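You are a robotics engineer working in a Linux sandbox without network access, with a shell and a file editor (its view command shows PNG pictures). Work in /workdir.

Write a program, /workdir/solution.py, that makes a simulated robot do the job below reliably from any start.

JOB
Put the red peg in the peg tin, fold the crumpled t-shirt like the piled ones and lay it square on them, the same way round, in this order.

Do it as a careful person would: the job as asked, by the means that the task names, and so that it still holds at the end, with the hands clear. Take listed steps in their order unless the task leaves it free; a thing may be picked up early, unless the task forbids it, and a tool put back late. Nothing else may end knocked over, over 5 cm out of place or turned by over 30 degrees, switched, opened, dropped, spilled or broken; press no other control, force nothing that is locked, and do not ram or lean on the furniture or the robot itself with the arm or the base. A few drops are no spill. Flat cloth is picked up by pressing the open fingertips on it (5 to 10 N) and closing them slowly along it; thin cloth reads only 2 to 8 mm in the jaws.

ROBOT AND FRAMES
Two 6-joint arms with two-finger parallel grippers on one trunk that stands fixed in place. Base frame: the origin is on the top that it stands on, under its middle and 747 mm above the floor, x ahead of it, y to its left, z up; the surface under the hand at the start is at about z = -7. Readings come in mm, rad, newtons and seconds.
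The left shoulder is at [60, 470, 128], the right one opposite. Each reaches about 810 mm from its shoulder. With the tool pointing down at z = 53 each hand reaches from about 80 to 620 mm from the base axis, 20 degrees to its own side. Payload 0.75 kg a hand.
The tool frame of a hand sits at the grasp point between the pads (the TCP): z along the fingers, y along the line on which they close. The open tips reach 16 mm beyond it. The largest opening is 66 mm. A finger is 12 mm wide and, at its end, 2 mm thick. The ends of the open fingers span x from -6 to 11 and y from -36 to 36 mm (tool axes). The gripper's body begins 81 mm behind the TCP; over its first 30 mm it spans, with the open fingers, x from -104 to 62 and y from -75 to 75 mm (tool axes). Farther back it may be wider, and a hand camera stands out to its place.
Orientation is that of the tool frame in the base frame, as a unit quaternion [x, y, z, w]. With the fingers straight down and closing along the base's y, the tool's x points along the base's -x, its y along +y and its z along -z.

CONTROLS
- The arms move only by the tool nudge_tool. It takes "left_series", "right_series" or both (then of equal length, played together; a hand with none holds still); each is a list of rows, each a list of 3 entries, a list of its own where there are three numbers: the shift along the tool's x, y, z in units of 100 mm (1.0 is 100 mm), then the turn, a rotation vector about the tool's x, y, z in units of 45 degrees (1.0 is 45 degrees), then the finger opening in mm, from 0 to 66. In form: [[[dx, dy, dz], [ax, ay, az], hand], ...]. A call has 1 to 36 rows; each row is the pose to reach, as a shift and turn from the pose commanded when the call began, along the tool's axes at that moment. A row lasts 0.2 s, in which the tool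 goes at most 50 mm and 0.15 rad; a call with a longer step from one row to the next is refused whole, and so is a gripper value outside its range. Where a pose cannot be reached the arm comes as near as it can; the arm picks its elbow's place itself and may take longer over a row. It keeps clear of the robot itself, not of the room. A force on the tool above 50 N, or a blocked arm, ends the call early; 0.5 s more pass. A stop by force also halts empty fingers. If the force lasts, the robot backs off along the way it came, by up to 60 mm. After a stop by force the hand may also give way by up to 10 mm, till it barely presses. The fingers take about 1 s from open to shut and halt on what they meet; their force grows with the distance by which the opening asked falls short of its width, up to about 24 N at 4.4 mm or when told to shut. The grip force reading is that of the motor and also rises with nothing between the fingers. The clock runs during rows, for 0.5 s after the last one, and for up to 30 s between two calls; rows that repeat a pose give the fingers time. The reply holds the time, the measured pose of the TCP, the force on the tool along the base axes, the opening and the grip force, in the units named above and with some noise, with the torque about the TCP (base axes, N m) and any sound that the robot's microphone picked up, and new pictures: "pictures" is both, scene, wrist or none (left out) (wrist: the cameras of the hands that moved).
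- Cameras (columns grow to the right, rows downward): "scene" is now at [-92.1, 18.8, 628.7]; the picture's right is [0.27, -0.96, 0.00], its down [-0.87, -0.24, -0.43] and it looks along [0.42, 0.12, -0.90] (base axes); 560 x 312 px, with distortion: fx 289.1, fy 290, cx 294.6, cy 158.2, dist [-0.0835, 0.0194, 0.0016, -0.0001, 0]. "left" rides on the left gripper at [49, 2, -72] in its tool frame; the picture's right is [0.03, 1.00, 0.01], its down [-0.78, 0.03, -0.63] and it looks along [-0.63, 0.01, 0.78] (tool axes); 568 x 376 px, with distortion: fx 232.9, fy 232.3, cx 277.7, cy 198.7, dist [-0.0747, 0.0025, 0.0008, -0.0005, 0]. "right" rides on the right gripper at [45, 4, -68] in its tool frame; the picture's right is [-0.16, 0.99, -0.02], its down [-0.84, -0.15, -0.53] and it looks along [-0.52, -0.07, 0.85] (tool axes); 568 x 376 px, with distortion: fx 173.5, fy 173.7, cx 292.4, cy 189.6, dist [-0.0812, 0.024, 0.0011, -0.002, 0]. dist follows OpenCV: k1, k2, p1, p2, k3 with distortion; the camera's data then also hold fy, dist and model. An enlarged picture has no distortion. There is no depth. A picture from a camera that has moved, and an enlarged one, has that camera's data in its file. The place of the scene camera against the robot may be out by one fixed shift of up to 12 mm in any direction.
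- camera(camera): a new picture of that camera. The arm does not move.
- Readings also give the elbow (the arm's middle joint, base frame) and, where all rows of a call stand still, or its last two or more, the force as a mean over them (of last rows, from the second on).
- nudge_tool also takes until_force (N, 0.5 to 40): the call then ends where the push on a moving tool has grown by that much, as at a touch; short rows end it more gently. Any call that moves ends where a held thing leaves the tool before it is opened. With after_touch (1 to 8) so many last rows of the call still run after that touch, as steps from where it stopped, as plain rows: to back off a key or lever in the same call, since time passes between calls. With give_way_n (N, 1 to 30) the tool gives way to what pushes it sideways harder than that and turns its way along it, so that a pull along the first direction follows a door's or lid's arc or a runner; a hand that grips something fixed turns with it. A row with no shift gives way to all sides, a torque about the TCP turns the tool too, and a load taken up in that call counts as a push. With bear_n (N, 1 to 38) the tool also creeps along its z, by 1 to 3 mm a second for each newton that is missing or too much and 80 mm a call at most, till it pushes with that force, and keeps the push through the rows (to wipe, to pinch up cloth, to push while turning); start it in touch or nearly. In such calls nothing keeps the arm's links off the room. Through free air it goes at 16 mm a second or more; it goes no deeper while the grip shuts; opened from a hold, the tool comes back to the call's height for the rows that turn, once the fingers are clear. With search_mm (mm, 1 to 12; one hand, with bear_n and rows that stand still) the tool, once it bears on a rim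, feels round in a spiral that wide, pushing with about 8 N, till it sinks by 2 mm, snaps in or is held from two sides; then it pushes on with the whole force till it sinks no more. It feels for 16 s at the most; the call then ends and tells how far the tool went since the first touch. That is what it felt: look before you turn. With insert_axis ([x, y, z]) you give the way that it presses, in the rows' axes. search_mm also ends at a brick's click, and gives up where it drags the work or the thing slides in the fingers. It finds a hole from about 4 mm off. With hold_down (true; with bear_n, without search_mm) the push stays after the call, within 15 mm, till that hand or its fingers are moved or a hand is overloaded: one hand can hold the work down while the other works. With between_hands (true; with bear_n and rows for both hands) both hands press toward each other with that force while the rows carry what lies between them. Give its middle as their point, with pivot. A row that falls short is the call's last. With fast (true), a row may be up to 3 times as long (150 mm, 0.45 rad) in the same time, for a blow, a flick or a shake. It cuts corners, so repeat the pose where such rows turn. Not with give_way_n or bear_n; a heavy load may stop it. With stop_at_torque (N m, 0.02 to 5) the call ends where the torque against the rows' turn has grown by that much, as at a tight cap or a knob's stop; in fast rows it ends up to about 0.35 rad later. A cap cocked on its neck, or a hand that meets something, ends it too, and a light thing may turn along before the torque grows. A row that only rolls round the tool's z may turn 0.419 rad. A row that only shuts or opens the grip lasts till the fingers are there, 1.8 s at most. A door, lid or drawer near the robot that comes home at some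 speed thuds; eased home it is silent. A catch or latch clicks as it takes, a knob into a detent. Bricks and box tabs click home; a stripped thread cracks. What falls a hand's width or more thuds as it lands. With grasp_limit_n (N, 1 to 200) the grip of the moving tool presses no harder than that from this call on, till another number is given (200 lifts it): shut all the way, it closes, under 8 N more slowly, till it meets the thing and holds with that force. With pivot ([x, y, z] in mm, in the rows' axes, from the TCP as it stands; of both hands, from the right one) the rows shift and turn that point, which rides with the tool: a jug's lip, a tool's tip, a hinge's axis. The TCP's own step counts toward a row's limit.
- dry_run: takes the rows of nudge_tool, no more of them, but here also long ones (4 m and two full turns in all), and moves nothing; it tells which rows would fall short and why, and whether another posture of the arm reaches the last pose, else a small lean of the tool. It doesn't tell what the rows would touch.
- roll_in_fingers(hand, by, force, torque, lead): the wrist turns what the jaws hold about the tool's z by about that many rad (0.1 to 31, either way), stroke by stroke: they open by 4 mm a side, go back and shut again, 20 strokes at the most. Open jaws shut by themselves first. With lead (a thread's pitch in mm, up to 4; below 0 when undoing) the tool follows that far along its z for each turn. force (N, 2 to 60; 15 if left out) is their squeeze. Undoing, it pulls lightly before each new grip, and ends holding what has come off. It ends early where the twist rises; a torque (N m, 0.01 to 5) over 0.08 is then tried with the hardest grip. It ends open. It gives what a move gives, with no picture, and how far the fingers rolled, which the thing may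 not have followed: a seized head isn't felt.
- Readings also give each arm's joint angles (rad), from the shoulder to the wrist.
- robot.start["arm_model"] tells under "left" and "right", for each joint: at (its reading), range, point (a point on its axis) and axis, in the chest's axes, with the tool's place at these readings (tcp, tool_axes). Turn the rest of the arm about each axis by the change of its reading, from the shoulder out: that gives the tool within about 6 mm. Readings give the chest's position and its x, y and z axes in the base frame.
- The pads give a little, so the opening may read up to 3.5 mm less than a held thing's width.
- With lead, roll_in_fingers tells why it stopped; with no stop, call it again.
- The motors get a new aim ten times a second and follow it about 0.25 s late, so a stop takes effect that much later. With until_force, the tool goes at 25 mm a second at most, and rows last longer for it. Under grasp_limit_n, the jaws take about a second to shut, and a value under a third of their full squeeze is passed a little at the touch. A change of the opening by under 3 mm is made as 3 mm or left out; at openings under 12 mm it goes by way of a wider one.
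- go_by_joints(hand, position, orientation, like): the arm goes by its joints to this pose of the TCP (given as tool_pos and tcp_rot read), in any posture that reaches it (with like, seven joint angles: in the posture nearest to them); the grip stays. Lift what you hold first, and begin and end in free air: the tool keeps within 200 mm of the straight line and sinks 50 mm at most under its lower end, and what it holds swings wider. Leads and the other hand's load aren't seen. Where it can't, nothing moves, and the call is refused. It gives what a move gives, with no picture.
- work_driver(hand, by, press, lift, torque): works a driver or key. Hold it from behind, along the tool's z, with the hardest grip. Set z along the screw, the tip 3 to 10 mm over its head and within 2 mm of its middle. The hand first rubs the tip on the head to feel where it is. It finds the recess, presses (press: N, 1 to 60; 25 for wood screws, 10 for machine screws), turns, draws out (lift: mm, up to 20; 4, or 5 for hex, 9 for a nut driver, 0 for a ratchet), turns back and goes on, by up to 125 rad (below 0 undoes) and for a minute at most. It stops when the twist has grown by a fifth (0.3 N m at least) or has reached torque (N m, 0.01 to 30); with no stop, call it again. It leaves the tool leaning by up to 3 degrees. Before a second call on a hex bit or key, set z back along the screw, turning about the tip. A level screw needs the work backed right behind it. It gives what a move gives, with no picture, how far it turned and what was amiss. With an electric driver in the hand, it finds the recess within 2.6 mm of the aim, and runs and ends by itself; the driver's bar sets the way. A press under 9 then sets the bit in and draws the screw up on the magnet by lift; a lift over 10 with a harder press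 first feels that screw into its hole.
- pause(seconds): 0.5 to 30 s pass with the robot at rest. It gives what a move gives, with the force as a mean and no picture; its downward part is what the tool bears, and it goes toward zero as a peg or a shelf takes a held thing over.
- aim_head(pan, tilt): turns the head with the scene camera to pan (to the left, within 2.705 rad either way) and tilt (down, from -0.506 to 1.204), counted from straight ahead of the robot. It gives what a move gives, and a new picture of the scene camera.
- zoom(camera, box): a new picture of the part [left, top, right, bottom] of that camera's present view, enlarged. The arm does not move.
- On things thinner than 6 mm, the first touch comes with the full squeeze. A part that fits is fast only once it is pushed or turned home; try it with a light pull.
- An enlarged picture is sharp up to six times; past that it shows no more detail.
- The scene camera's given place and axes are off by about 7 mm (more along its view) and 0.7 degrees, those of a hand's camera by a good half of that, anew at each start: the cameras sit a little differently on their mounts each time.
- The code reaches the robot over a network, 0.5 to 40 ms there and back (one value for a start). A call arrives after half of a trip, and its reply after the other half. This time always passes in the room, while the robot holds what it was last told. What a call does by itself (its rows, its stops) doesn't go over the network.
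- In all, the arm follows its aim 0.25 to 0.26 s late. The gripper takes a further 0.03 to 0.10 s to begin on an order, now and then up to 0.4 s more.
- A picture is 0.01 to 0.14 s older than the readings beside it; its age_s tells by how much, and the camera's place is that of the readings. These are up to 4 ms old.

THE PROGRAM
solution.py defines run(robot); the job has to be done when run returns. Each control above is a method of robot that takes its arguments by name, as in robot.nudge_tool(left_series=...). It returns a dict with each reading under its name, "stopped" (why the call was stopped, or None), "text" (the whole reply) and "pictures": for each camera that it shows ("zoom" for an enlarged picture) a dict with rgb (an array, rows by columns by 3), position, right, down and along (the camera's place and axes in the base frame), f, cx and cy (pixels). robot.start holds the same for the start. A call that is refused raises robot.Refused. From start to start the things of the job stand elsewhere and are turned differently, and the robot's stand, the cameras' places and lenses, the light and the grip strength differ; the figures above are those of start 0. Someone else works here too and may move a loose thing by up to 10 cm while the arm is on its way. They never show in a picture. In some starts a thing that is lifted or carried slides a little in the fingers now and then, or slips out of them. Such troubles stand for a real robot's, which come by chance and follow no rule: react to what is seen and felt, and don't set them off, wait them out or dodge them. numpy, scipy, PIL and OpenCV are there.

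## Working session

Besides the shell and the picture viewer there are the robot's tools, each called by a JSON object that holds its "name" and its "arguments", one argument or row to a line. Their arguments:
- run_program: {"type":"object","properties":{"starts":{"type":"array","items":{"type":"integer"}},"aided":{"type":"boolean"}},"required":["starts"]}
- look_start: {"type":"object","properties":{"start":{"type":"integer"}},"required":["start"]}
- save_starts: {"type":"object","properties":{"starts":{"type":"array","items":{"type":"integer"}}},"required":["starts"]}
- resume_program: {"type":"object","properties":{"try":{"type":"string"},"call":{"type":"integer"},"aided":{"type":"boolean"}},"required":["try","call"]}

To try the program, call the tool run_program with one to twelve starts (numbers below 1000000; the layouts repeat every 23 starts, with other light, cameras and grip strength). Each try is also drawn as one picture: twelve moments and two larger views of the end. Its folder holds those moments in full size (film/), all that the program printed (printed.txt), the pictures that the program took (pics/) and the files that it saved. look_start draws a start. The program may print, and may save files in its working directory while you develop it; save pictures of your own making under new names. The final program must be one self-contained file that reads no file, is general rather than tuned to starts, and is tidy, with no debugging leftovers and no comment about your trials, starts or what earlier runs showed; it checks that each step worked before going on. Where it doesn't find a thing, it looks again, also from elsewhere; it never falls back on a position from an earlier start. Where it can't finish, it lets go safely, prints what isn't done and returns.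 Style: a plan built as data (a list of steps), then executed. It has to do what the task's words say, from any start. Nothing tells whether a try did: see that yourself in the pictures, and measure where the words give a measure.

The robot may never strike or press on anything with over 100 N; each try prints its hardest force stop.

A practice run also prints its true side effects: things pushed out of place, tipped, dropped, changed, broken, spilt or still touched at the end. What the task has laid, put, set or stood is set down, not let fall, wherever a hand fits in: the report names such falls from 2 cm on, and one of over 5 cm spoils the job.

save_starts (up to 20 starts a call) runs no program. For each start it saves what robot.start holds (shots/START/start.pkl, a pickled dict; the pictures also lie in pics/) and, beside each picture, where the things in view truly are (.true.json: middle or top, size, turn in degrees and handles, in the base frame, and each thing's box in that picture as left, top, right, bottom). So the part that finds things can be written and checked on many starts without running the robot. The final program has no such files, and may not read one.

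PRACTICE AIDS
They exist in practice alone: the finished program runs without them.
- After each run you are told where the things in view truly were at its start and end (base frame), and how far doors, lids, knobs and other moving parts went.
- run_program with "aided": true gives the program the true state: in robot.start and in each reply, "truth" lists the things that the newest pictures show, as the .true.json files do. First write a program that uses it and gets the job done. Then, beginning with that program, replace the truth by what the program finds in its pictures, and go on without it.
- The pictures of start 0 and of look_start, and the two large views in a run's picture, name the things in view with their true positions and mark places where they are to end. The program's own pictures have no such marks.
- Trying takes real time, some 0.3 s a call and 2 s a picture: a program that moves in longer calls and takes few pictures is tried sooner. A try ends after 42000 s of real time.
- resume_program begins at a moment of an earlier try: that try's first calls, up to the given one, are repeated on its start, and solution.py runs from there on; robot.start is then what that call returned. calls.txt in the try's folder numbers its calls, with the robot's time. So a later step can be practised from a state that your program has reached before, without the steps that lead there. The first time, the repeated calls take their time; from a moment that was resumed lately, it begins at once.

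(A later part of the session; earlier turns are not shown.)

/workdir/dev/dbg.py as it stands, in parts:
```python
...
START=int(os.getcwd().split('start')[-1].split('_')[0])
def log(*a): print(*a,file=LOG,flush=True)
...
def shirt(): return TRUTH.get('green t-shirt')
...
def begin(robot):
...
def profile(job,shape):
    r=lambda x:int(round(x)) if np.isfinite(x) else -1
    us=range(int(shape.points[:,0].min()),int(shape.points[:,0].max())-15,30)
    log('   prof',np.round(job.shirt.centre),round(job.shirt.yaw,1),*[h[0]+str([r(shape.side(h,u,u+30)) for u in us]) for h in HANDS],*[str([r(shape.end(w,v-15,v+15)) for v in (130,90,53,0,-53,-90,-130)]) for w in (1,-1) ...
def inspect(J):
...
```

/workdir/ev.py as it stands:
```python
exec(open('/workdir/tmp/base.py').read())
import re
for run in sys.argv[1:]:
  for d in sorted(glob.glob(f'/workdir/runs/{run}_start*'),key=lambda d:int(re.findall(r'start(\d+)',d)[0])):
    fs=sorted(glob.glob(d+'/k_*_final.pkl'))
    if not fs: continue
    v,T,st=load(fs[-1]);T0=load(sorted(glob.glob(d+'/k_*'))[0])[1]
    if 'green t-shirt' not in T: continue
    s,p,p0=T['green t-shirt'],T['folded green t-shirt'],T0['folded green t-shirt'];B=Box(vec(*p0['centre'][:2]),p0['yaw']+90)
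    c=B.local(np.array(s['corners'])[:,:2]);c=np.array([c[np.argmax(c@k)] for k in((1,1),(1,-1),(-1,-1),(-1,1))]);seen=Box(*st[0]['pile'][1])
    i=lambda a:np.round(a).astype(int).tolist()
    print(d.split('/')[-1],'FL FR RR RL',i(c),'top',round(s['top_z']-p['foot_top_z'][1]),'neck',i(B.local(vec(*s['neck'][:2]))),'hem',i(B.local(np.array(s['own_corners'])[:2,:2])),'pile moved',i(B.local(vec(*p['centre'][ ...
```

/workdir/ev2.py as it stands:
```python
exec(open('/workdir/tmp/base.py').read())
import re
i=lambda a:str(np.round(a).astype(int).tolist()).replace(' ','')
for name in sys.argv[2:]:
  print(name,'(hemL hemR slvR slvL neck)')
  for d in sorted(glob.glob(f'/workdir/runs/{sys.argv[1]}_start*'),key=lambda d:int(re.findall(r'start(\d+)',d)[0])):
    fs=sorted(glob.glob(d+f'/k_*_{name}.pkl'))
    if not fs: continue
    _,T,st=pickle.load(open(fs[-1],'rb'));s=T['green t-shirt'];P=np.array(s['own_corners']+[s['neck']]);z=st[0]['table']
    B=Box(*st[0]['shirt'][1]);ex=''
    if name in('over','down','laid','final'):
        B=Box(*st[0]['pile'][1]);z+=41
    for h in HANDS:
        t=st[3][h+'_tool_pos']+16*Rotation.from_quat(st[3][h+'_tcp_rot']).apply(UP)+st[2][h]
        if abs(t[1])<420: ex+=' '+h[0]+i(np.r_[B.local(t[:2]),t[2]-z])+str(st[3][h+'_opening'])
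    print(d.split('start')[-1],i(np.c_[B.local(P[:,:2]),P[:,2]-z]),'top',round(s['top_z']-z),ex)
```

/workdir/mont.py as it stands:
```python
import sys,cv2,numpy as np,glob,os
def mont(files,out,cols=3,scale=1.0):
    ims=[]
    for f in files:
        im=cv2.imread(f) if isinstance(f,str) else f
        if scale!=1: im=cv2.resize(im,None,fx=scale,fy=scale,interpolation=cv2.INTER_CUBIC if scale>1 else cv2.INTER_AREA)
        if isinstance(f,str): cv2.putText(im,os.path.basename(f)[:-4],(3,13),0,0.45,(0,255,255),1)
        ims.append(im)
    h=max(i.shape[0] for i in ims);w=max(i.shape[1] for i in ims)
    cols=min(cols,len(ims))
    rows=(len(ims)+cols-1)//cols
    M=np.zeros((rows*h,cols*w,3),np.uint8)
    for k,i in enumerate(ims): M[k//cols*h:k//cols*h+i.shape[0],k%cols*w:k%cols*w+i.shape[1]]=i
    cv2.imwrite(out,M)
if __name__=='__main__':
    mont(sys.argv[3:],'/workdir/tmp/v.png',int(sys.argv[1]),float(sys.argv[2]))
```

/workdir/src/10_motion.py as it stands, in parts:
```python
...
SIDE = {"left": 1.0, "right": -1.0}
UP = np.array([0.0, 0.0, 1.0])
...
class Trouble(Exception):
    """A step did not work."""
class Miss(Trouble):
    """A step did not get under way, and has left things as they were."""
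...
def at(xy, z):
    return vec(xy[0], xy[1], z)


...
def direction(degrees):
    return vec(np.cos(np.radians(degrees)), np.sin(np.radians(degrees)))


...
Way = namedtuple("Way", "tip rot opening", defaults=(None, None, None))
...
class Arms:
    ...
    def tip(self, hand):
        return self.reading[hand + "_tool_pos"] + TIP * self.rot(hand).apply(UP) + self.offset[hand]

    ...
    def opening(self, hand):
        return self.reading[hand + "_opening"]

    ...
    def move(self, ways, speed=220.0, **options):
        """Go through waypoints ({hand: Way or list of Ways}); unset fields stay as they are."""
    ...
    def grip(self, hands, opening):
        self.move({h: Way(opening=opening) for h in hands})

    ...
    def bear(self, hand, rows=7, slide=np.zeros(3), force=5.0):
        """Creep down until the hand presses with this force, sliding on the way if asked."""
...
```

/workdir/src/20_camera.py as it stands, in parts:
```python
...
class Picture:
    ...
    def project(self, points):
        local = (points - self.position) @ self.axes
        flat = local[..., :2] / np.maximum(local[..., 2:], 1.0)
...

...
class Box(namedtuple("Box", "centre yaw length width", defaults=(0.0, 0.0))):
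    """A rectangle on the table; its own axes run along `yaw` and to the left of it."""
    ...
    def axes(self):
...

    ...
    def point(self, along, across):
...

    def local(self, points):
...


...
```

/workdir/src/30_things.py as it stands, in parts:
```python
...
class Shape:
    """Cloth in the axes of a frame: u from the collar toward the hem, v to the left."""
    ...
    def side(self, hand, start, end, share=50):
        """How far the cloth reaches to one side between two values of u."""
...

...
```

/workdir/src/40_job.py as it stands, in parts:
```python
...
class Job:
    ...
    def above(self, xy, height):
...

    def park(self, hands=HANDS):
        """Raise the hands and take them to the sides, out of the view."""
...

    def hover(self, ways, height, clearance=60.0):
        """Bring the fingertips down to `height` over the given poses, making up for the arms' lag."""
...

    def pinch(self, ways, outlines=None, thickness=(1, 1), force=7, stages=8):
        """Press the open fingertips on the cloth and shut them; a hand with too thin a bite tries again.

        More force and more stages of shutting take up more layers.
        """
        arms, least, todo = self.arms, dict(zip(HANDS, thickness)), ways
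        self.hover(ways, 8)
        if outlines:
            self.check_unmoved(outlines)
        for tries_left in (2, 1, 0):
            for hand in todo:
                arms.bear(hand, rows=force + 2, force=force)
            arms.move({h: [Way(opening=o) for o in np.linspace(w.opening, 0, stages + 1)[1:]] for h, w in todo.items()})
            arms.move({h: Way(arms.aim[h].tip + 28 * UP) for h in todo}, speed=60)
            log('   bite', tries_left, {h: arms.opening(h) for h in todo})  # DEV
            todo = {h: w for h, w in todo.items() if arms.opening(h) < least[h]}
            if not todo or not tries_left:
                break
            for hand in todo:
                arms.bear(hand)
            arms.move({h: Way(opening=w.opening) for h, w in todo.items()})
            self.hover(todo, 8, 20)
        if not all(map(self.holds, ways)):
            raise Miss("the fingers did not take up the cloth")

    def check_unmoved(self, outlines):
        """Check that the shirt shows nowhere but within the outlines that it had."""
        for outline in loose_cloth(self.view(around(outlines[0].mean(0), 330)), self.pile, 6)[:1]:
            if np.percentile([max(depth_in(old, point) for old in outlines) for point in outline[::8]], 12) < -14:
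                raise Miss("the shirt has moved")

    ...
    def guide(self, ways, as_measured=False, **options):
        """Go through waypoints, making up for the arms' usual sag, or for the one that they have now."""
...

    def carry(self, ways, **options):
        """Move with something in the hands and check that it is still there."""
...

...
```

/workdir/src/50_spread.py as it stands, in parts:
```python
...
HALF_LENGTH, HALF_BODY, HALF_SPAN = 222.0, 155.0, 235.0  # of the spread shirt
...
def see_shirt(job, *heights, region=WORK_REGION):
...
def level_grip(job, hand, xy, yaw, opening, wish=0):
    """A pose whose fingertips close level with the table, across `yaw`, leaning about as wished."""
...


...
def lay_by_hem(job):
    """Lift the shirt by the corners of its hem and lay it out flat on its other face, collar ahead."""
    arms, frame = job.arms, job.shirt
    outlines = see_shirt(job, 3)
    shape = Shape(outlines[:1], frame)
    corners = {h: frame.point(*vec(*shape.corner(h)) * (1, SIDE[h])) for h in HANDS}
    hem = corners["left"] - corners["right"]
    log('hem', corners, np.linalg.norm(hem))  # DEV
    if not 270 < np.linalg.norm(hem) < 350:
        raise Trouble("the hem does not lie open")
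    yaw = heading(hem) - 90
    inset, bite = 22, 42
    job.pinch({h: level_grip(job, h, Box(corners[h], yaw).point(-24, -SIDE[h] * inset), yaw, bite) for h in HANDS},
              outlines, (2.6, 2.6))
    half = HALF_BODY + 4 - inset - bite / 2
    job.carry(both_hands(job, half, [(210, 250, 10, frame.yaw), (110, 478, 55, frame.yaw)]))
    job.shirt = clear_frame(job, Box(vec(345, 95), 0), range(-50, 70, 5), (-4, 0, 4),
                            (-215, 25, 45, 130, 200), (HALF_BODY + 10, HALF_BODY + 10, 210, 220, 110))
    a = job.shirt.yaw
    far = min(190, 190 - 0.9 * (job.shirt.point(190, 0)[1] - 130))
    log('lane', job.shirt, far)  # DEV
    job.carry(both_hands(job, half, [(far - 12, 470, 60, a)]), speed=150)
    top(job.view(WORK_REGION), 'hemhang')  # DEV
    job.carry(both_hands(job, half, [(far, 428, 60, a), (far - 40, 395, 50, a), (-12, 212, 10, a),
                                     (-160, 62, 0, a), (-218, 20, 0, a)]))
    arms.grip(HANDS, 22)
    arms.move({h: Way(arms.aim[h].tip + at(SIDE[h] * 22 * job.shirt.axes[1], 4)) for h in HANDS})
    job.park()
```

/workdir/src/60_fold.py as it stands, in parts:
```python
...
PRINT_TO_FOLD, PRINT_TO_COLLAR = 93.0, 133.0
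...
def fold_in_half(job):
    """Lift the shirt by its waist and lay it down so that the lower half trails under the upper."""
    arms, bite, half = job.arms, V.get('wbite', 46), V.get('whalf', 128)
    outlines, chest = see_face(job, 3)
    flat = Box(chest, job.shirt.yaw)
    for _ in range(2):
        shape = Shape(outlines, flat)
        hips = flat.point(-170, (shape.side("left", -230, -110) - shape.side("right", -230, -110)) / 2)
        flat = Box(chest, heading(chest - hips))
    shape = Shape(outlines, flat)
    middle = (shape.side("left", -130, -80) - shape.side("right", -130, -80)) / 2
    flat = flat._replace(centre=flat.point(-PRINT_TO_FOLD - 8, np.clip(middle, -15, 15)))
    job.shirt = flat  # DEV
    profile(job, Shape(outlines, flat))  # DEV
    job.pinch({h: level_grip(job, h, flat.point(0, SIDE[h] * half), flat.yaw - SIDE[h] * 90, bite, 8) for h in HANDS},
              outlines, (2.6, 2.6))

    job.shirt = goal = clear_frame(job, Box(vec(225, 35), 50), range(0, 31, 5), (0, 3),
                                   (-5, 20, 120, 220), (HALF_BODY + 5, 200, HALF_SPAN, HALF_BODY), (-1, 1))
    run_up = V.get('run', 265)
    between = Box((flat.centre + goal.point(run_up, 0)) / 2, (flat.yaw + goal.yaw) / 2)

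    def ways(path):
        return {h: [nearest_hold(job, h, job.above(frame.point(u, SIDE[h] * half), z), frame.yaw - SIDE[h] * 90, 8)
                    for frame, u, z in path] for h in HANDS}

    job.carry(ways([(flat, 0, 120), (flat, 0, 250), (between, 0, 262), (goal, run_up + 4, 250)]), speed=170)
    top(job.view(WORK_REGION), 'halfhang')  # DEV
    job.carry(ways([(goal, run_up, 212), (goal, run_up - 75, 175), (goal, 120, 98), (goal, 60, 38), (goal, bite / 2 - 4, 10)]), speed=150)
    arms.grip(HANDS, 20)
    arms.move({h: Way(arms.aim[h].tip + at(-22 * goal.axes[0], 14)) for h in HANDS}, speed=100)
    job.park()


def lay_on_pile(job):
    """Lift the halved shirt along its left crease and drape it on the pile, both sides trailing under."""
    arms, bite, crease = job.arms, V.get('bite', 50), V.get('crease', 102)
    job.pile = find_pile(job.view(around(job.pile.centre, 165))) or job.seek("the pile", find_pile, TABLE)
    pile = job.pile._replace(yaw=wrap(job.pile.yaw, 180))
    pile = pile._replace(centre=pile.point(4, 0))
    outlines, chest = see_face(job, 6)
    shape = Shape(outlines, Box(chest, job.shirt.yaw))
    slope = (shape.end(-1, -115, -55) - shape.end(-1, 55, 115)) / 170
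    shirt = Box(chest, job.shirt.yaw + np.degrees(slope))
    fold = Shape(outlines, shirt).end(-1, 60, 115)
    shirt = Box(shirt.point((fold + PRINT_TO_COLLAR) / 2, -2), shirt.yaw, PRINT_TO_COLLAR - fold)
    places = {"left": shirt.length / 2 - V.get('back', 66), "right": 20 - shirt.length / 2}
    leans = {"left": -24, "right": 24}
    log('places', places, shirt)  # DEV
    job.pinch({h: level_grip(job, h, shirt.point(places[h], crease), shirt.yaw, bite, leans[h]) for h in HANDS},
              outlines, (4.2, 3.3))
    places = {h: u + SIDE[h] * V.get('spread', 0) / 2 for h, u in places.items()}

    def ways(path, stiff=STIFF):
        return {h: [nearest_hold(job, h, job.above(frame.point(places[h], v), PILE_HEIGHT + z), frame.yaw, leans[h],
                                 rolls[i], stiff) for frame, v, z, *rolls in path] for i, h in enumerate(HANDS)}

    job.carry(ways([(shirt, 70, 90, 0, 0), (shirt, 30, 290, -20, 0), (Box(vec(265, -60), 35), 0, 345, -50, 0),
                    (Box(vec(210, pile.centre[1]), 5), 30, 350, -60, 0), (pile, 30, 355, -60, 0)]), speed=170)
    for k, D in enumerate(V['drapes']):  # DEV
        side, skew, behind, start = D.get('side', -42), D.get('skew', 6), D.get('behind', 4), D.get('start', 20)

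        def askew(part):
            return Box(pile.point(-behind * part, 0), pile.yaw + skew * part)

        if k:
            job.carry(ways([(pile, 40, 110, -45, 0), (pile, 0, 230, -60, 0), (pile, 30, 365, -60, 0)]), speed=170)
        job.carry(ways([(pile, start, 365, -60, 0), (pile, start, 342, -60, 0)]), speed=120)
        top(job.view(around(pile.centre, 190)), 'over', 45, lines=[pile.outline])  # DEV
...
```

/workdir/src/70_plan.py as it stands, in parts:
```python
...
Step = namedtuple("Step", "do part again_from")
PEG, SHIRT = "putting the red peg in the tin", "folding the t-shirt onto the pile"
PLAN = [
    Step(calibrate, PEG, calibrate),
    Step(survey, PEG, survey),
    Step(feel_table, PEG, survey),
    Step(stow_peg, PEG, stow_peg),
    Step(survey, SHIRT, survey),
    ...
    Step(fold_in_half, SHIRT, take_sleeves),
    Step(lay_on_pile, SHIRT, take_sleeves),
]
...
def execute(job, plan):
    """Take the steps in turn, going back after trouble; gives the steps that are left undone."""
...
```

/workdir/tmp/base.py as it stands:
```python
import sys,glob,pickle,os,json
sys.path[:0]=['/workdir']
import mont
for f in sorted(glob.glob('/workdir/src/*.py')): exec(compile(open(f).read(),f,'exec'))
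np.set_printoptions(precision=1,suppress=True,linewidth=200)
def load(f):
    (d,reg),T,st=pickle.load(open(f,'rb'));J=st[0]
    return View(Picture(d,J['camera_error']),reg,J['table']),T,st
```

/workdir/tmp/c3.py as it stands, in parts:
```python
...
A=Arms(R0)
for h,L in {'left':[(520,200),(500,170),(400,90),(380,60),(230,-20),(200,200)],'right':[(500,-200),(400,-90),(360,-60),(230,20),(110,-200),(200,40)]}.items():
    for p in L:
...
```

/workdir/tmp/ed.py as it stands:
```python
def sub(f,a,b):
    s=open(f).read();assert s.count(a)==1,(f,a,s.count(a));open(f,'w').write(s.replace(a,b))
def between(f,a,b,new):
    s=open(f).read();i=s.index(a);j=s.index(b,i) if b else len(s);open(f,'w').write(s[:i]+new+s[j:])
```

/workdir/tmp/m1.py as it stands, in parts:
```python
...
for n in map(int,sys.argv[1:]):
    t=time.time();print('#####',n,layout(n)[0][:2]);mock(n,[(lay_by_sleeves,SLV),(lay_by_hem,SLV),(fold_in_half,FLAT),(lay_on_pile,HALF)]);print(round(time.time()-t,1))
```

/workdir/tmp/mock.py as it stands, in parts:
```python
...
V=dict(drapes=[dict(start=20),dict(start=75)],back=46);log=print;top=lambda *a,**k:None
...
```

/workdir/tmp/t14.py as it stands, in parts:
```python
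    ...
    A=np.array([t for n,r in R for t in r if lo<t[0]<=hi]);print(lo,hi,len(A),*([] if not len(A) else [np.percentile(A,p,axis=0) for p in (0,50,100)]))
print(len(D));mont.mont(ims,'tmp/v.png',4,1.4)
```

```bash
cd /workdir; cp -r src tmp/src_050; cat > ev6.py <<'E'
import cv2,glob,mont,numpy as np,sys,re
# ev6 RUN cols scale name...   one tile per start with all pictures of these names
run,cols,sc=sys.argv[1],int(sys.argv[2]),float(sys.argv[3]);ims=[]
for d in sorted(glob.glob(f'runs/{run}_start*'),key=lambda d:open(d+'/log.txt').readline()):
    row=[]
    for n in sys.argv[4:]:
        for f in sorted(glob.glob(f'{d}/top_*_{n}.png')):
            a=cv2.imread(f)
            if a.shape[0]==254: a=a[18:238,35:220]
            row.append(cv2.resize(a,(a.shape[1]*220//a.shape[0],220),interpolation=cv2.INTER_AREA))
    if row: im=cv2.resize(np.hstack(row),None,fx=sc,fy=sc,interpolation=cv2.INTER_AREA);cv2.putText(im,d.split('start')[-1],(3,14),0,.5,(0,255,255));ims.append(im)
mont.mont(ims,'tmp/v.png',cols)
E
python3 ev.py 050 | cut -c10-260 | sed "s/pile moved//; s/hem \[\[.*\]\] //; s/'twist': -30, //; s/{'start': //g"; python3 ev6.py 050 2 0.9 laid final
```

```text
233 FL FR RR RL [[100, 97], [109, -81], [-82, -64], [-108, 85]] top 49 neck [91, 4]  [0, 0] 0.0 seen [4, 3] -1 {'back': 66, 'spread': 0, 'drapes': [20}, 75}, 75}]}
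246 FL FR RR RL [[84, 102], [93, -81], [-103, -64], [-115, 106]] top 49 neck [95, 8]  [0, 0] 0.0 seen [3, -1] 0 {'back': 66, 'spread': 0, 'drapes': [75}, 20}, 75}]}
310 FL FR RR RL [[93, 82], [113, -62], [-107, -54], [-108, 98]] top 45 neck [84, 15]  [0, 0] 0.0 seen [4, -1] 0 {'back': 46, 'spread': 10, 'drapes': [75}, 20}, 75}]}
340 FL FR RR RL [[73, 91], [108, -66], [-108, -59], [-132, 92]] top 38 neck [80, 16]  [0, 0] 0.0 seen [4, 1] 0 {'back': 66, 'spread': 10, 'drapes': [20}, 75}, 75}]}
362 FL FR RR RL [[84, 107], [119, -61], [-159, -134], [-132, 65]] top 37 neck [110, 45]  [0, 0] 0.0 seen [6, 1] 1 {'back': 46, 'spread': 10, 'drapes': [20}, 75}, 75}]}
367 FL FR RR RL [[87, 81], [96, -90], [-89, -84], [-102, 84]] top 49 neck [92, -6]  [0, 0] 0.0 seen [-3, 0] 0 {'back': 46, 'spread': 0, 'drapes': [75}, 20}, 75}]}
379 FL FR RR RL [[82, 98], [63, -72], [-125, -55], [-102, 111]] top 49 neck [70, -4]  [0, 4] -3.0 seen [-2, -3] 0 {'back': 66, 'spread': 10, 'drapes': [75}, 20}, 75}]}
389 FL FR RR RL [[108, 91], [96, -83], [-101, -59], [-103, 78]] top 49 neck [103, 5]  [1, 2] 1.0 seen [1, 2] -1 {'back': 46, 'spread': 0, 'drapes': [20}, 75}, 75}]}
460 FL FR RR RL [[104, 97], [129, -60], [-95, -40], [-101, 96]] top 53 neck [110, 22]  [0, 0] 0.0 seen [2, 3] 0 {'back': 46, 'spread': 0, 'drapes': [75}, 20}, 75}]}
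473 FL FR RR RL [[92, 91], [110, -93], [-101, -78], [-110, 83]] top 47 neck [105, 8]  [0, 2] 0.0 seen [6, 4] 0 {'back': 66, 'spread': 0, 'drapes': [75}, 20}, 75}]}
479 FL FR RR RL [[83, 96], [99, -88], [-104, -76], [-109, 82]] top 45 neck [94, 10]  [0, 0] 0.0 seen [6, 5] 1 {'back': 66, 'spread': 10, 'drapes': [75}, 20}, 75}]}
480 FL FR RR RL [[95, 84], [106, -77], [-115, -55], [-115, 81]] top 36 neck [91, 0]  [0, 0] 0.0 seen [1, 0] 0 {'back': 46, 'spread': 10, 'drapes': [75}, 20}, 75}]}
```

View /workdir/tmp/v.png

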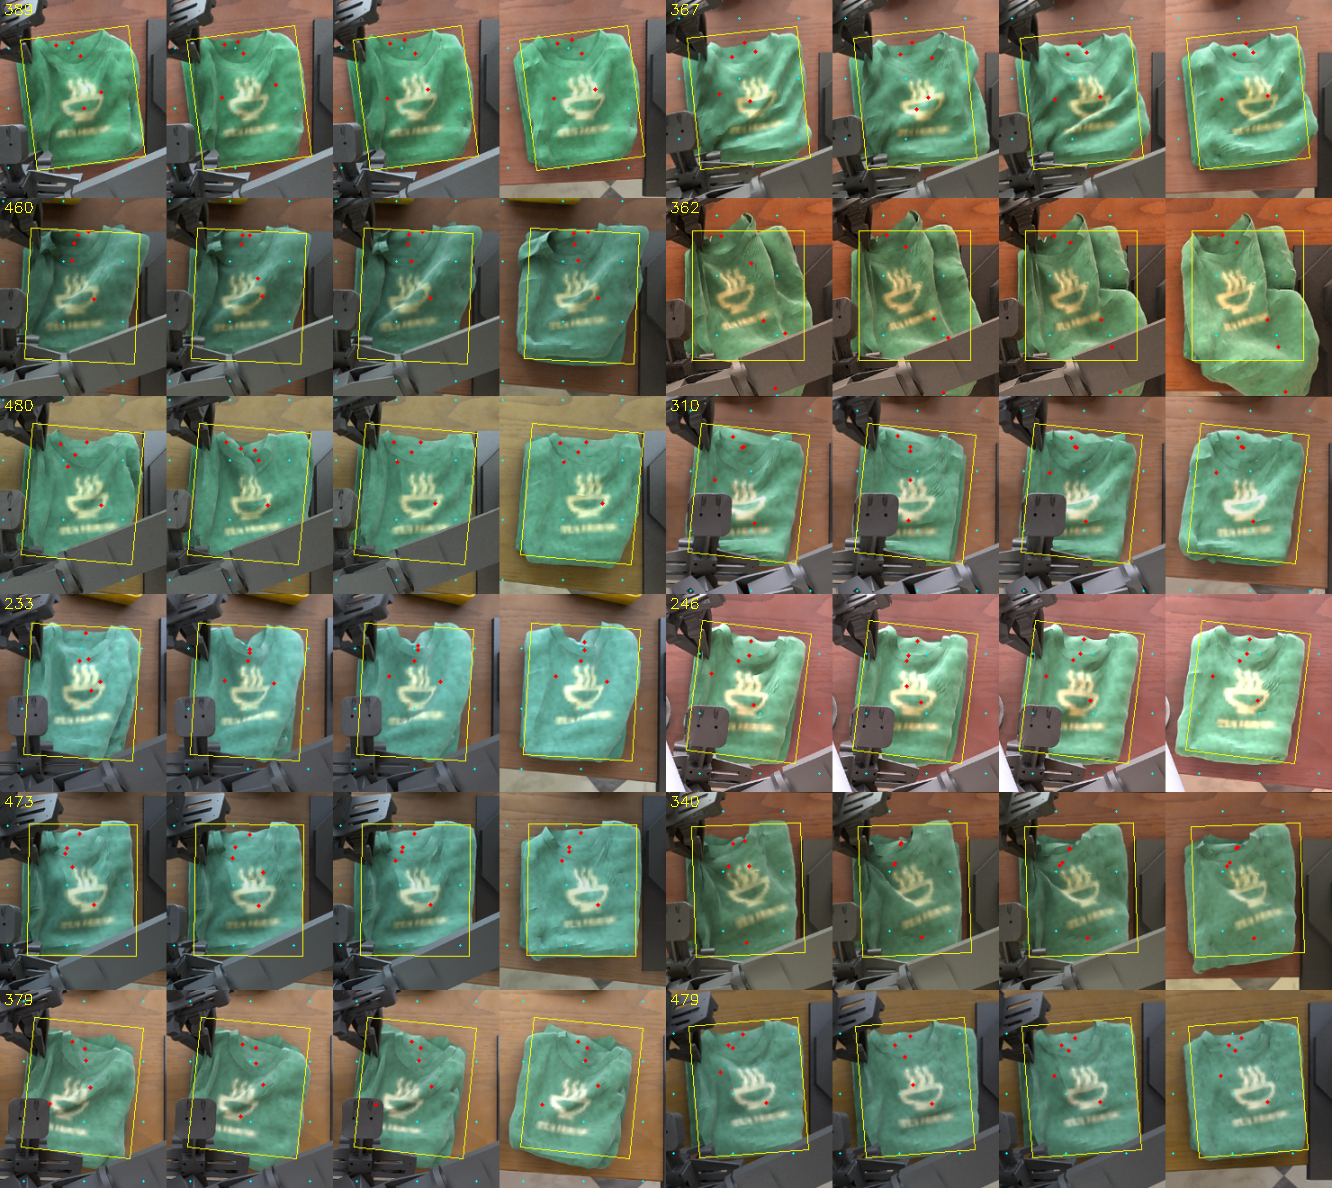

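```bash
cd /workdir; for d in runs/050_start*; do echo -n "${d##*start}: "; grep -E 'bite|TROU' $d/log.txt | sed "s/ *bite [0-9]//; s/'left': /L/; s/'right': /R/" | tr -d '\n'; echo; done; python3 ev2.py 050 lay_on_pile over | cut -c1-170; python3 - <<'E'
exec(open('/workdir/tmp/base.py').read())
ims=[]
def rect(f,u0,u1,z):
    v,T,st=load(f);B=Box(*st[0]['shirt'][1]);U,W=np.meshgrid(np.arange(u1,u0,-1.6),np.arange(250,-250,-1.6),indexing='ij')
    P=np.dstack([B.centre+np.dstack([U,W])@B.axes,np.full(U.shape,v.table+z)])
    return cv2.remap(v.picture.rgb[:,:,::-1].copy(),v.picture.project(P).astype('float32'),None,cv2.INTER_LINEAR)
for d in sorted(glob.glob('runs/050_start*'),key=lambda d:open(d+'/log.txt').readline()):
    im=rect(sorted(glob.glob(d+'/k_*lay_on_pile.pkl'))[-1],-25,265,8);cv2.putText(im,d[-3:],(3,14),0,.5,(0,255,255));ims.append(im)
mont.mont(ims,'tmp/v.png',4)
E
```

```text
233:  {L3.9} {R4.5} {L5.0, R2.0} {R2.8} {L3.4, R3.4} {L7.0, R7.6}
246:  {L3.8} {R4.6} {L3.8, R3.0} {L3.0, R4.8} {L6.7, R7.2}
310:  {L2.1} {R6.3} {L2.7, R3.3} {L3.3, R3.3} {L4.5, R3.9}
340:  {L2.9} {R3.8} {L4.0, R3.6} {L2.5, R2.3} {L3.0, R3.0} {L3.4, R6.7} {L4.9}
362:  {L2.2} {R3.2} {L3.2, R3.4} {L2.6, R3.4} {L3.5, R4.5} {L2.2} {L3.0}
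367:  {L2.9} {R3.6} {L5.5, R3.4} {L4.6, R4.4} {L6.5, R2.9} {R5.1}
379:  {L3.0} {R4.3} {L3.8, R2.4} {R1.6} {R1.6} {L3.5, R2.2} {R4.1} {L6.5, R3.0} {R6.8}
389:  {L3.5} {R4.2} {L3.2, R3.2} {L2.9, R3.2} {L6.7, R7.0}
460:  {L4.1} {R3.7} {L3.1, R3.7} {L3.1, R2.4} {R4.1} {L6.5, R6.8}
473:  {L2.5} {R2.8} {L3.1, R2.5} {R3.4} {L3.1, R3.1} {L5.3, R5.6}
479:  {L2.9} {R4.4} {L3.4, R2.9} {L3.1, R3.4} {L5.2, R6.5}
480:  {L3.6} {R3.4} {L3.2, R3.4} {L2.8, R4.2} {L6.2, R6.4}
lay_on_pile (hemL hemR slvR slvL neck)
233 [[152,153,2],[174,-116,2],[145,-213,20],[118,192,1],[225,-13,7]] top 33 
246 [[180,171,2],[186,-110,2],[133,-228,2],[115,225,2],[223,2,6]] top 31 
310 [[238,130,1],[174,-132,1],[151,-164,1],[148,175,26],[218,0,7]] top 29 
340 [[193,146,1],[184,-154,1],[108,-189,8],[138,164,21],[215,-8,4]] top 37 
362 [[190,127,7],[134,-95,4],[134,-234,0],[100,177,0],[226,-5,2]] top 32 
367 [[169,108,1],[179,-125,1],[141,-177,0],[124,160,2],[221,-2,1]] top 33 
379 [[203,130,3],[203,-91,1],[114,-177,1],[157,159,28],[214,-24,12]] top 32 
389 [[207,144,2],[194,-146,1],[100,-167,1],[120,165,1],[214,-15,4]] top 32 
460 [[205,158,2],[217,-136,2],[93,-206,2],[110,215,2],[215,-6,8]] top 32 
473 [[207,147,1],[195,-141,7],[121,-236,7],[107,205,0],[217,-7,6]] top 31 
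479 [[206,144,1],[190,-147,0],[86,-174,3],[152,142,23],[209,-7,6]] top 29 
480 [[206,130,1],[158,-108,0],[112,-149,0],[95,156,0],[210,-13,3]] top 36 
over (hemL hemR slvR slvL neck)
233 [[50,80,263],[56,122,125],[9,81,23],[14,83,210],[96,83,260]] top 352  l[46,82,331]6.4 r[-105,62,338]5.6
246 [[45,87,279],[52,133,124],[12,98,43],[-23,96,223],[81,72,273]] top 358  l[38,86,336]6.5 r[-99,68,342]6.3
310 [[90,89,284],[61,108,101],[5,92,43],[-53,102,225],[75,74,281]] top 369  l[64,85,343]3.6 r[-94,66,356]3.0
340 [[48,89,290],[79,123,114],[44,92,51],[-80,105,238],[82,83,286]] top 358  l[59,88,344]4.6 r[-112,65,340]4.8
362 [[-72,105,166],[-180,94,40],[70,88,55],[-42,95,210],[104,70,308]] top 356  l[83,88,338]2.6 r[-111,66,346]3.4
367 [[78,74,276],[57,110,112],[-16,90,27],[-3,84,225],[92,73,259]] top 358  l[81,82,337]5.5 r[-102,62,346]4.6
379 [[75,84,276],[46,108,117],[-29,98,34],[11,95,217],[69,68,259]] top 354  l[40,82,342]4.3 r[-96,61,336]6.2
389 [[86,74,276],[49,116,108],[-28,96,30],[-6,86,197],[86,68,259]] top 360  l[70,87,332]5.1 r[-99,62,347]4.2
460 [[76,95,274],[83,128,125],[24,74,50],[-11,96,224],[93,73,286]] top 363  l[64,87,334]4.8 r[-94,66,344]4.1
473 [[72,74,272],[50,120,92],[13,64,30],[-34,93,225],[91,68,260]] top 362  l[45,81,336]4.8 r[-98,65,343]2.8
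479 [[73,73,279],[46,124,98],[-6,86,30],[-35,86,218],[85,68,263]] top 363  l[48,88,333]4.6 r[-106,65,342]4.0
480 [[82,73,311],[63,116,107],[30,73,30],[-18,86,218],[89,69,274]] top 356  l[68,85,338]4.4 r[-102,65,348]4.0
```

View /workdir/tmp/v.png

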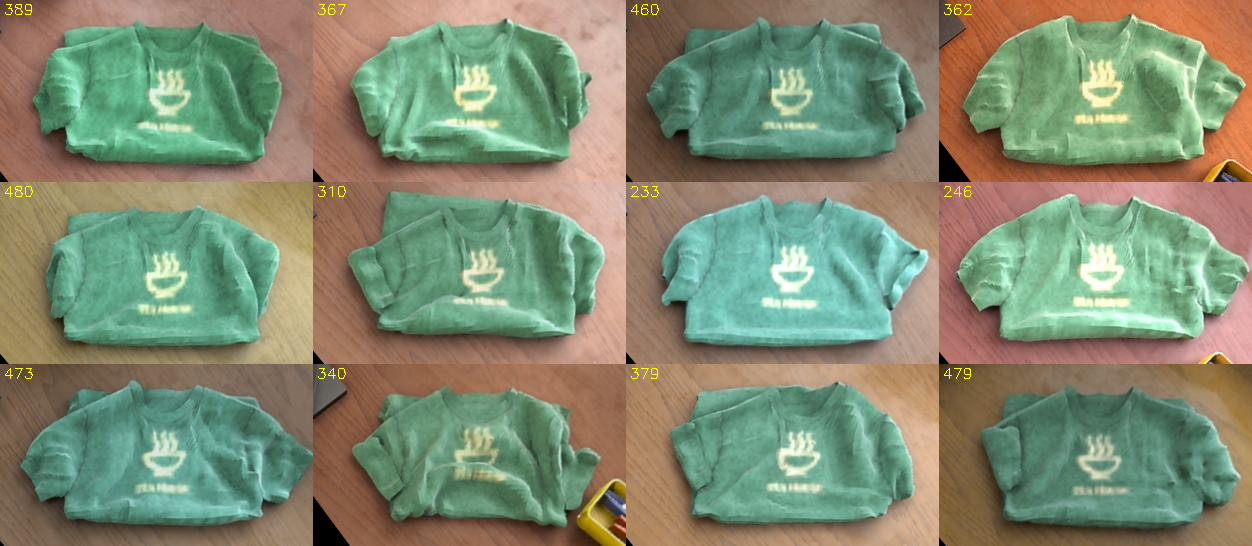

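```bash
cd /workdir; cat > ev7.py <<'E'
exec(open('/workdir/tmp/base.py').read())
# ev7 RUN name u0 u1 cols [mm/px] : pictures rectified in the shirt frame
ims=[];run,name,u0,u1,cols=sys.argv[1],sys.argv[2],*map(int,sys.argv[3:6]);g=float(sys.argv[6]) if len(sys.argv)>6 else 1.6
name,_,k=name.partition(':')
def rect(f,z):
    v,T,st=load(f);B=Box(*st[0]['shirt'][1]);U,W=np.meshgrid(np.arange(u1,u0,-g),np.arange(255,-255,-g),indexing='ij')
    P=np.dstack([B.centre+np.dstack([U,W])@B.axes,np.full(U.shape,v.table+z)])
    return cv2.remap(v.picture.rgb[:,:,::-1].copy(),v.picture.project(P).astype('float32'),None,cv2.INTER_LINEAR)
for d in sorted(glob.glob(f'runs/{run}_start*'),key=lambda d:open(d+'/log.txt').readline()):
    fs=sorted(glob.glob(d+f'/k_*_{name}.pkl'))
    for f in (fs if k=='all' else fs[int(k or -1):][:1]):
        im=rect(f,5);cv2.putText(im,d.split('start')[-1],(3,14),0,.5,(0,255,255));ims.append(im)
mont.mont(ims,'tmp/v.png',cols)
E
python3 ev7.py 050 fold_in_half -260 260 6 2.3; python3 ev2.py 050 hemhang fold_in_half halfhang | cut -c1-170
```

```text
hemhang (hemL hemR slvR slvL neck)
233 [[182,121,464],[167,-123,483],[200,-165,138],[217,178,129],[171,-4,59]] top 489  l[169,118,478]3.4 r[174,-121,481]2.5
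246 [[172,126,481],[156,-101,476],[173,-218,171],[166,231,169],[162,5,75]] top 496  l[173,119,477]3.6 r[172,-116,482]2.9
310 [[167,120,447],[173,-107,463],[171,-161,131],[187,149,112],[173,-16,61]] top 484  l[176,114,474]2.7 r[171,-118,475]3.3
340 [[181,113,481],[183,-118,460],[167,-164,147],[188,119,126],[157,-22,69]] top 493  l[174,113,476]4.0 r[170,-130,477]3.2
362 [[185,111,472],[177,-130,477],[194,-224,148],[168,209,156],[163,-21,68]] top 492  l[176,112,475]3.0 r[175,-119,474]3.2
367 [[175,109,461],[174,-106,462],[200,-119,115],[194,156,138],[161,16,58]] top 485  l[179,115,474]5.3 r[175,-120,472]3.2
379 [[174,115,470],[165,-114,469],[176,-159,109],[225,131,121],[172,-6,52]] top 480  l[174,113,473]3.8 r[173,-128,479]1.6
389 [[171,112,461],[179,-121,474],[210,-154,125],[199,157,119],[156,-1,52]] top 483  l[176,118,476]3.2 r[178,-121,474]3.2
460 [[174,121,477],[172,-107,459],[188,-186,152],[199,166,140],[153,0,60]] top 485  l[177,117,474]3.1 r[175,-120,479]3.7
473 [[182,113,465],[159,-119,478],[191,-189,142],[190,207,147],[166,-20,59]] top 488  l[175,113,479]3.1 r[173,-116,479]3.1
479 [[172,111,474],[167,-114,471],[112,-143,152],[212,171,132],[198,-6,64]] top 491  l[173,117,478]3.1 r[172,-117,482]2.7
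480 [[171,112,468],[174,-124,483],[177,-152,134],[198,141,121],[159,-25,68]] top 494  l[176,116,474]3.2 r[174,-119,478]3.2
fold_in_half (hemL hemR slvR slvL neck)
233 [[-243,116,29],[-266,-130,16],[81,-186,22],[66,240,7],[110,-5,6]] top 39 
246 [[-214,141,28],[-234,-121,16],[38,-227,7],[33,240,6],[127,2,5]] top 45 
310 [[-224,148,11],[-214,-115,7],[56,-176,7],[80,170,27],[134,-11,1]] top 37 
340 [[-198,135,18],[-206,-129,8],[41,-146,43],[84,153,19],[130,-21,1]] top 53 
362 [[-207,125,15],[-209,-135,21],[36,-230,47],[75,198,2],[135,-42,8]] top 60 
367 [[-215,112,13],[-208,-139,15],[91,-151,11],[50,195,1],[136,-7,1]] top 31 
379 [[-205,134,28],[-206,-126,13],[120,-137,22],[84,163,22],[146,8,1]] top 41 
389 [[-220,126,10],[-210,-141,18],[85,-189,13],[68,230,8],[124,-3,1]] top 37 
460 [[-268,135,23],[-232,-118,21],[61,-237,5],[52,227,7],[110,-13,4]] top 36 
473 [[-243,122,24],[-264,-120,19],[74,-178,23],[80,209,4],[139,-36,7]] top 30 
479 [[-250,116,19],[-261,-118,13],[1,-178,5],[96,120,25],[139,-25,3]] top 28 
480 [[-217,119,7],[-213,-130,15],[27,-217,14],[82,195,2],[131,-39,1]] top 35 
halfhang (hemL hemR slvR slvL neck)
233 [[215,127,82],[229,-122,76],[281,-199,137],[241,201,106],[279,-22,56]] top 269  l[262,137,253]3.4 r[246,-129,256]3.4
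246 [[222,159,69],[231,-105,81],[287,-199,144],[231,206,128],[283,2,69]] top 269  l[267,132,253]3.0 r[251,-125,255]3.0
310 [[248,140,40],[233,-115,70],[259,-148,125],[295,176,136],[296,3,67]] top 264  l[268,126,253]3.3 r[250,-125,258]3.3
340 [[280,143,63],[242,-152,72],[285,-149,172],[306,149,139],[305,-17,75]] top 270  l[269,129,253]3.0 r[245,-126,259]2.9
362 [[246,126,65],[226,-109,92],[310,-189,127],[262,211,138],[283,-16,54]] top 268  l[268,130,254]2.4 r[248,-128,258]3.4
367 [[234,117,72],[242,-120,56],[280,-171,110],[267,151,122],[294,1,49]] top 267  l[269,122,252]4.6 r[246,-128,254]3.0
379 [[225,126,66],[249,-86,66],[255,-169,148],[297,161,123],[295,-31,74]] top 269  l[265,126,252]3.5 r[249,-132,263]3.8
389 [[260,154,62],[243,-125,53],[253,-168,127],[262,174,118],[292,-6,57]] top 262  l[270,130,252]2.9 r[249,-128,254]3.2
460 [[263,164,60],[251,-136,57],[237,-198,146],[255,219,144],[285,-8,61]] top 267  l[271,129,252]3.1 r[250,-130,256]2.7
473 [[217,122,58],[228,-141,77],[307,-179,153],[264,215,142],[294,-13,63]] top 269  l[264,127,251]3.1 r[250,-125,255]3.1
479 [[250,142,51],[258,-147,75],[220,-174,156],[321,148,122],[285,-9,65]] top 264  l[268,130,251]3.1 r[248,-127,256]3.4
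480 [[246,130,58],[230,-117,73],[235,-143,124],[247,164,119],[275,-25,66]] top 267  l[269,129,253]2.8 r[249,-125,253]4.0
```

View /workdir/tmp/v.png

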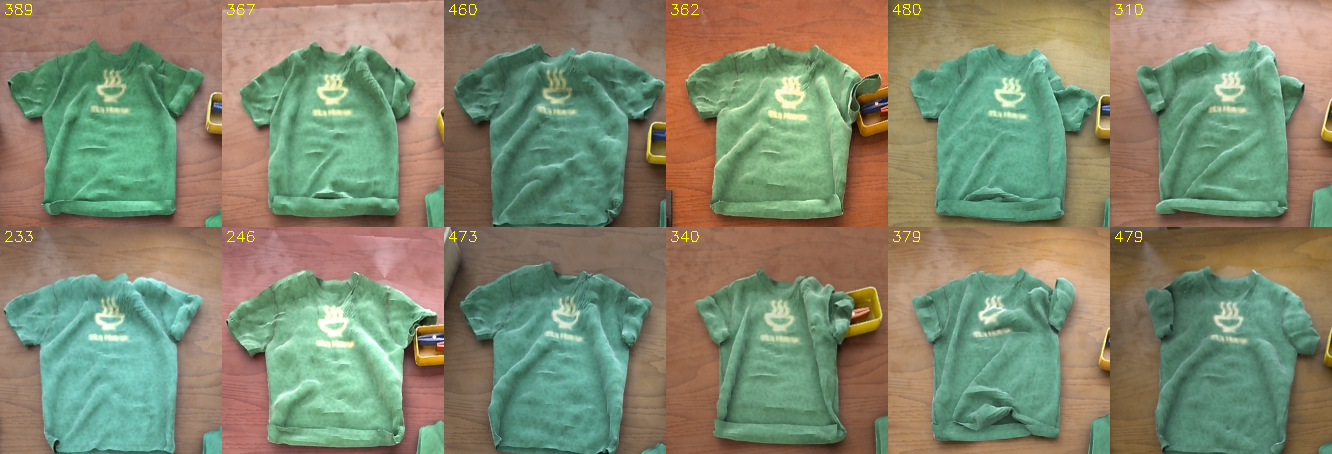

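```bash
cd /workdir; python3 - <<'E'
exec(open('tmp/ed.py').read())
f='src/40_job.py'
between(f,"    def pinch(self","    def check_unmoved",'''    def pinch(self, ways, outlines=None, thickness=(1, 1), steps=np.zeros((2, 2)), force=7, stages=8):
        """Press the open fingertips on the cloth, shut them and lift a little; gives where each hand took hold.

        More force and more stages of shutting take up more layers. A hand whose bite is thinner than its
        `thickness` lets go and tries again, one of its `steps` further on.
        """
        arms, todo, places = self.arms, ways, {}
        self.hover(ways, 8)
        if outlines:
            self.check_unmoved(outlines)
        for tries_left in (3, 2, 1, 0):
            for hand, way in todo.items():
                arms.bear(hand, rows=force + 2, force=force)
                places[hand] = way.tip[:2]
            arms.move({h: [Way(opening=o) for o in np.linspace(w.opening, 0, stages + 1)[1:]] for h, w in todo.items()})
            arms.move({h: Way(arms.aim[h].tip + 28 * UP) for h in todo}, speed=60)
            log('   bite', tries_left, {h: arms.opening(h) for h in todo})  # DEV
            todo = {h: todo[h]._replace(tip=todo[h].tip + at(step, 0))
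                    for h, least, step in zip(HANDS, thickness, steps) if h in todo and arms.opening(h) < least}
            if not todo or not tries_left:
                break
            for hand in todo:
                arms.bear(hand)
            arms.move({h: Way(opening=w.opening) for h, w in todo.items()})
            self.hover(todo, 8, 20)
            force += 1
        if not all(map(self.holds, ways)):
            raise Miss("the fingers did not take up the cloth")
        return places

''')
f='src/50_spread.py'
sub(f,"outlines, (2.6, 2.6))","outlines, (2.6, 2.6), [-7 * direction(yaw)] * 2)")
sub(f,"half = HALF_BODY + 4 - inset - bite / 2","half = HALF_BODY + V.get('hemx', 8) - inset - bite / 2")
f='src/60_fold.py'
sub(f,"arms, bite, half = job.arms, V.get('wbite', 46), V.get('whalf', 128)","arms, bite, inset = job.arms, V.get('wbite', 46), 27")
between(f,"    middle = (shape.side(\"left\", -130","    job.shirt = goal",'''    left, right = (shape.side(h, -125, -75) for h in HANDS)
    if not 235 < left + right < 350:
        raise Trouble("the shirt does not lie flat")
    flat = flat._replace(centre=flat.point(-PRINT_TO_FOLD - 8, (left - right) / 2))
    half = (left + right) / 2 - inset
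    job.shirt = flat  # DEV
    profile(job, Shape(outlines, flat))  # DEV
    job.pinch({h: level_grip(job, h, flat.point(0, SIDE[h] * half), flat.yaw - SIDE[h] * 90, bite, 8) for h in HANDS},
              outlines, (2.6, 2.6))

''')
sub(f,"    job.carry(ways([(flat, 0, 120), (flat, 0, 250), (between",'''    job.carry(ways([(flat, 0, 120)]), speed=170)  # DEV
    wide = np.clip(HALF_BODY + V.get('waistx', 8) - inset, half + 5, half + 24)
    for half in np.r_[np.arange(half + 4, wide - 1, 4), wide]:  # DEV
        job.carry(ways([(flat, 0, 120)]))  # DEV
        log('   stretch', round(left + right), round(half), round(np.linalg.norm(arms.tip('left') - arms.tip('right')) / 2), [arms.opening(h) for h in HANDS], round(arms.reading['right_contact_force'][1] - arms.reading['left_contact_force'][1], 1))  # DEV
    job.carry(ways([(flat, 0, 120), (flat, 0, 250), (between''')
sub(f,"def lay_on_pile(job):",'''def smooth_shoulders(job):
    """Draw the sleeves of the halved shirt apart, which takes the pleats out of its shoulders."""
    if not V.get('smooth'): return  # DEV
    frame, outlines = job.shirt, see_shirt(job, 6)
    out = {h: Shape(outlines[:1], frame).side(h, 115, 150) for h in HANDS}
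    job.pinch({h: level_grip(job, h, frame.point(132, SIDE[h] * (out[h] - 20)), frame.yaw, 36) for h in HANDS},
              outlines, force=5, stages=1)
    pull = {h: np.clip(232 - out[h], 5, 35) for h in HANDS}
    log('   pull', pull)  # DEV
    job.guide({h: [Way(job.above(frame.point(132 + pull[h] / 3, SIDE[h] * (out[h] - 30 + pull[h])), z)) for z in (30, 12)]
               for h in HANDS}, speed=80)
    job.arms.grip(HANDS, 24)
    job.park()


def lay_on_pile(job):''')
between(f,"    job.pinch({h: level_grip(job, h, shirt.point(places","    def ways(path, stiff",'''    held = job.pinch({h: level_grip(job, h, shirt.point(places[h], crease), shirt.yaw, bite, leans[h]) for h in HANDS},
                     outlines, (4.4, 3.3), (-13 * shirt.axes[0], 3 * shirt.axes[0]))
    places = {h: shirt.local(held[h])[0] + SIDE[h] * V.get('spread', 8) / 2 for h in HANDS}

''')
sub(f,"V.get('back', 66)","V.get('back', 50)")
sub(f,"pile.point(4, 0)","pile.point(6, 0)")
sub(f,"D.get('side', -42), D.get('skew', 6), D.get('behind', 4), D.get('start', 20)","D.get('side', -44), D.get('skew', 11), D.get('behind', 8), D.get('start', 68)")
sub('src/70_plan.py',"    Step(lay_on_pile,","    Step(smooth_shoulders, SHIRT, take_sleeves),\n    Step(lay_on_pile,")
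E
cat > dev/f3.py <<'E'
S=[367,379,340,362,460,480,483+18,483+11,483+22,483+17,483+4,483+5]
def run(robot):
    global TRIES
    TRIES=4
    i=S.index(START)
    V.update(smooth=i%2,waistx=(8,14)[i//2%2],twist=-30,drapes=[{}]);log(V)
    J=begin(robot)
    if not execute(J,PLAN): inspect(J)
E
sh mk.sh f3; sed -i "s/^V=dict(drapes=.*back=46);/V=dict(drapes=[{}],smooth=1);/" tmp/mock.py; sed -i 's/(lay_on_pile,HALF)/(smooth_shoulders,HALF),(lay_on_pile,HALF)/' tmp/m1.py; python3 tmp/m1.py 0 13 16 17 18 6 5 9 1 12 22 2>&1| grep -B1 '!\|TROU\|Error' | cut -c1-200 | head -20; python3 ev6.py 050 4 0.9 side
```

```text
(no output)
```

View /workdir/tmp/v.png

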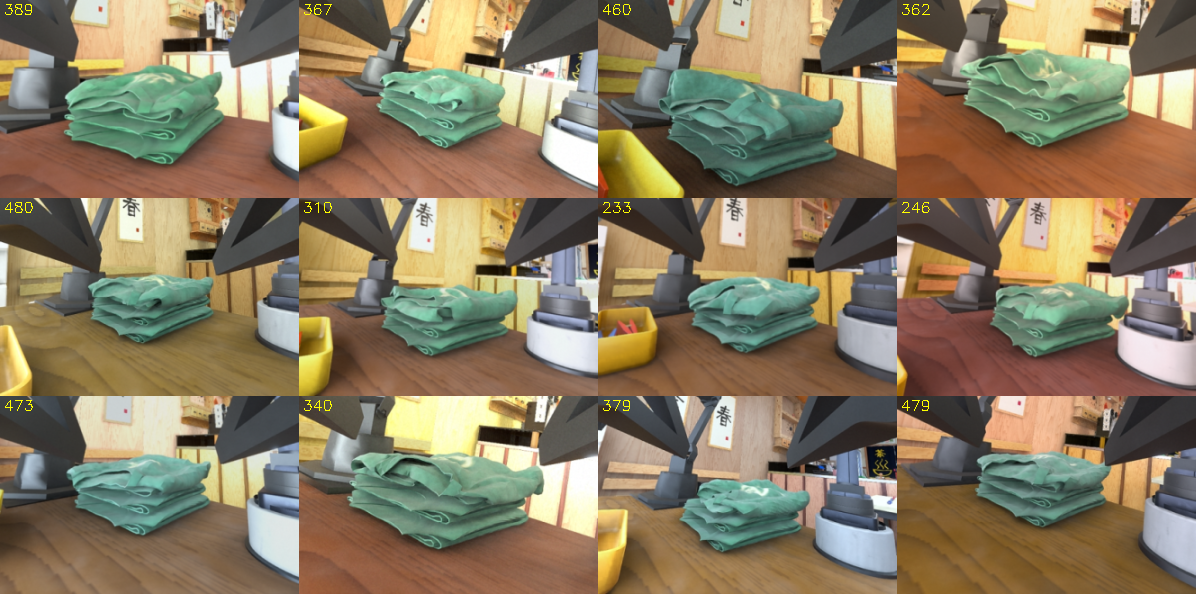

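```bash
cd /workdir; cp -r src tmp/src_051
```

```text
(no output)
```

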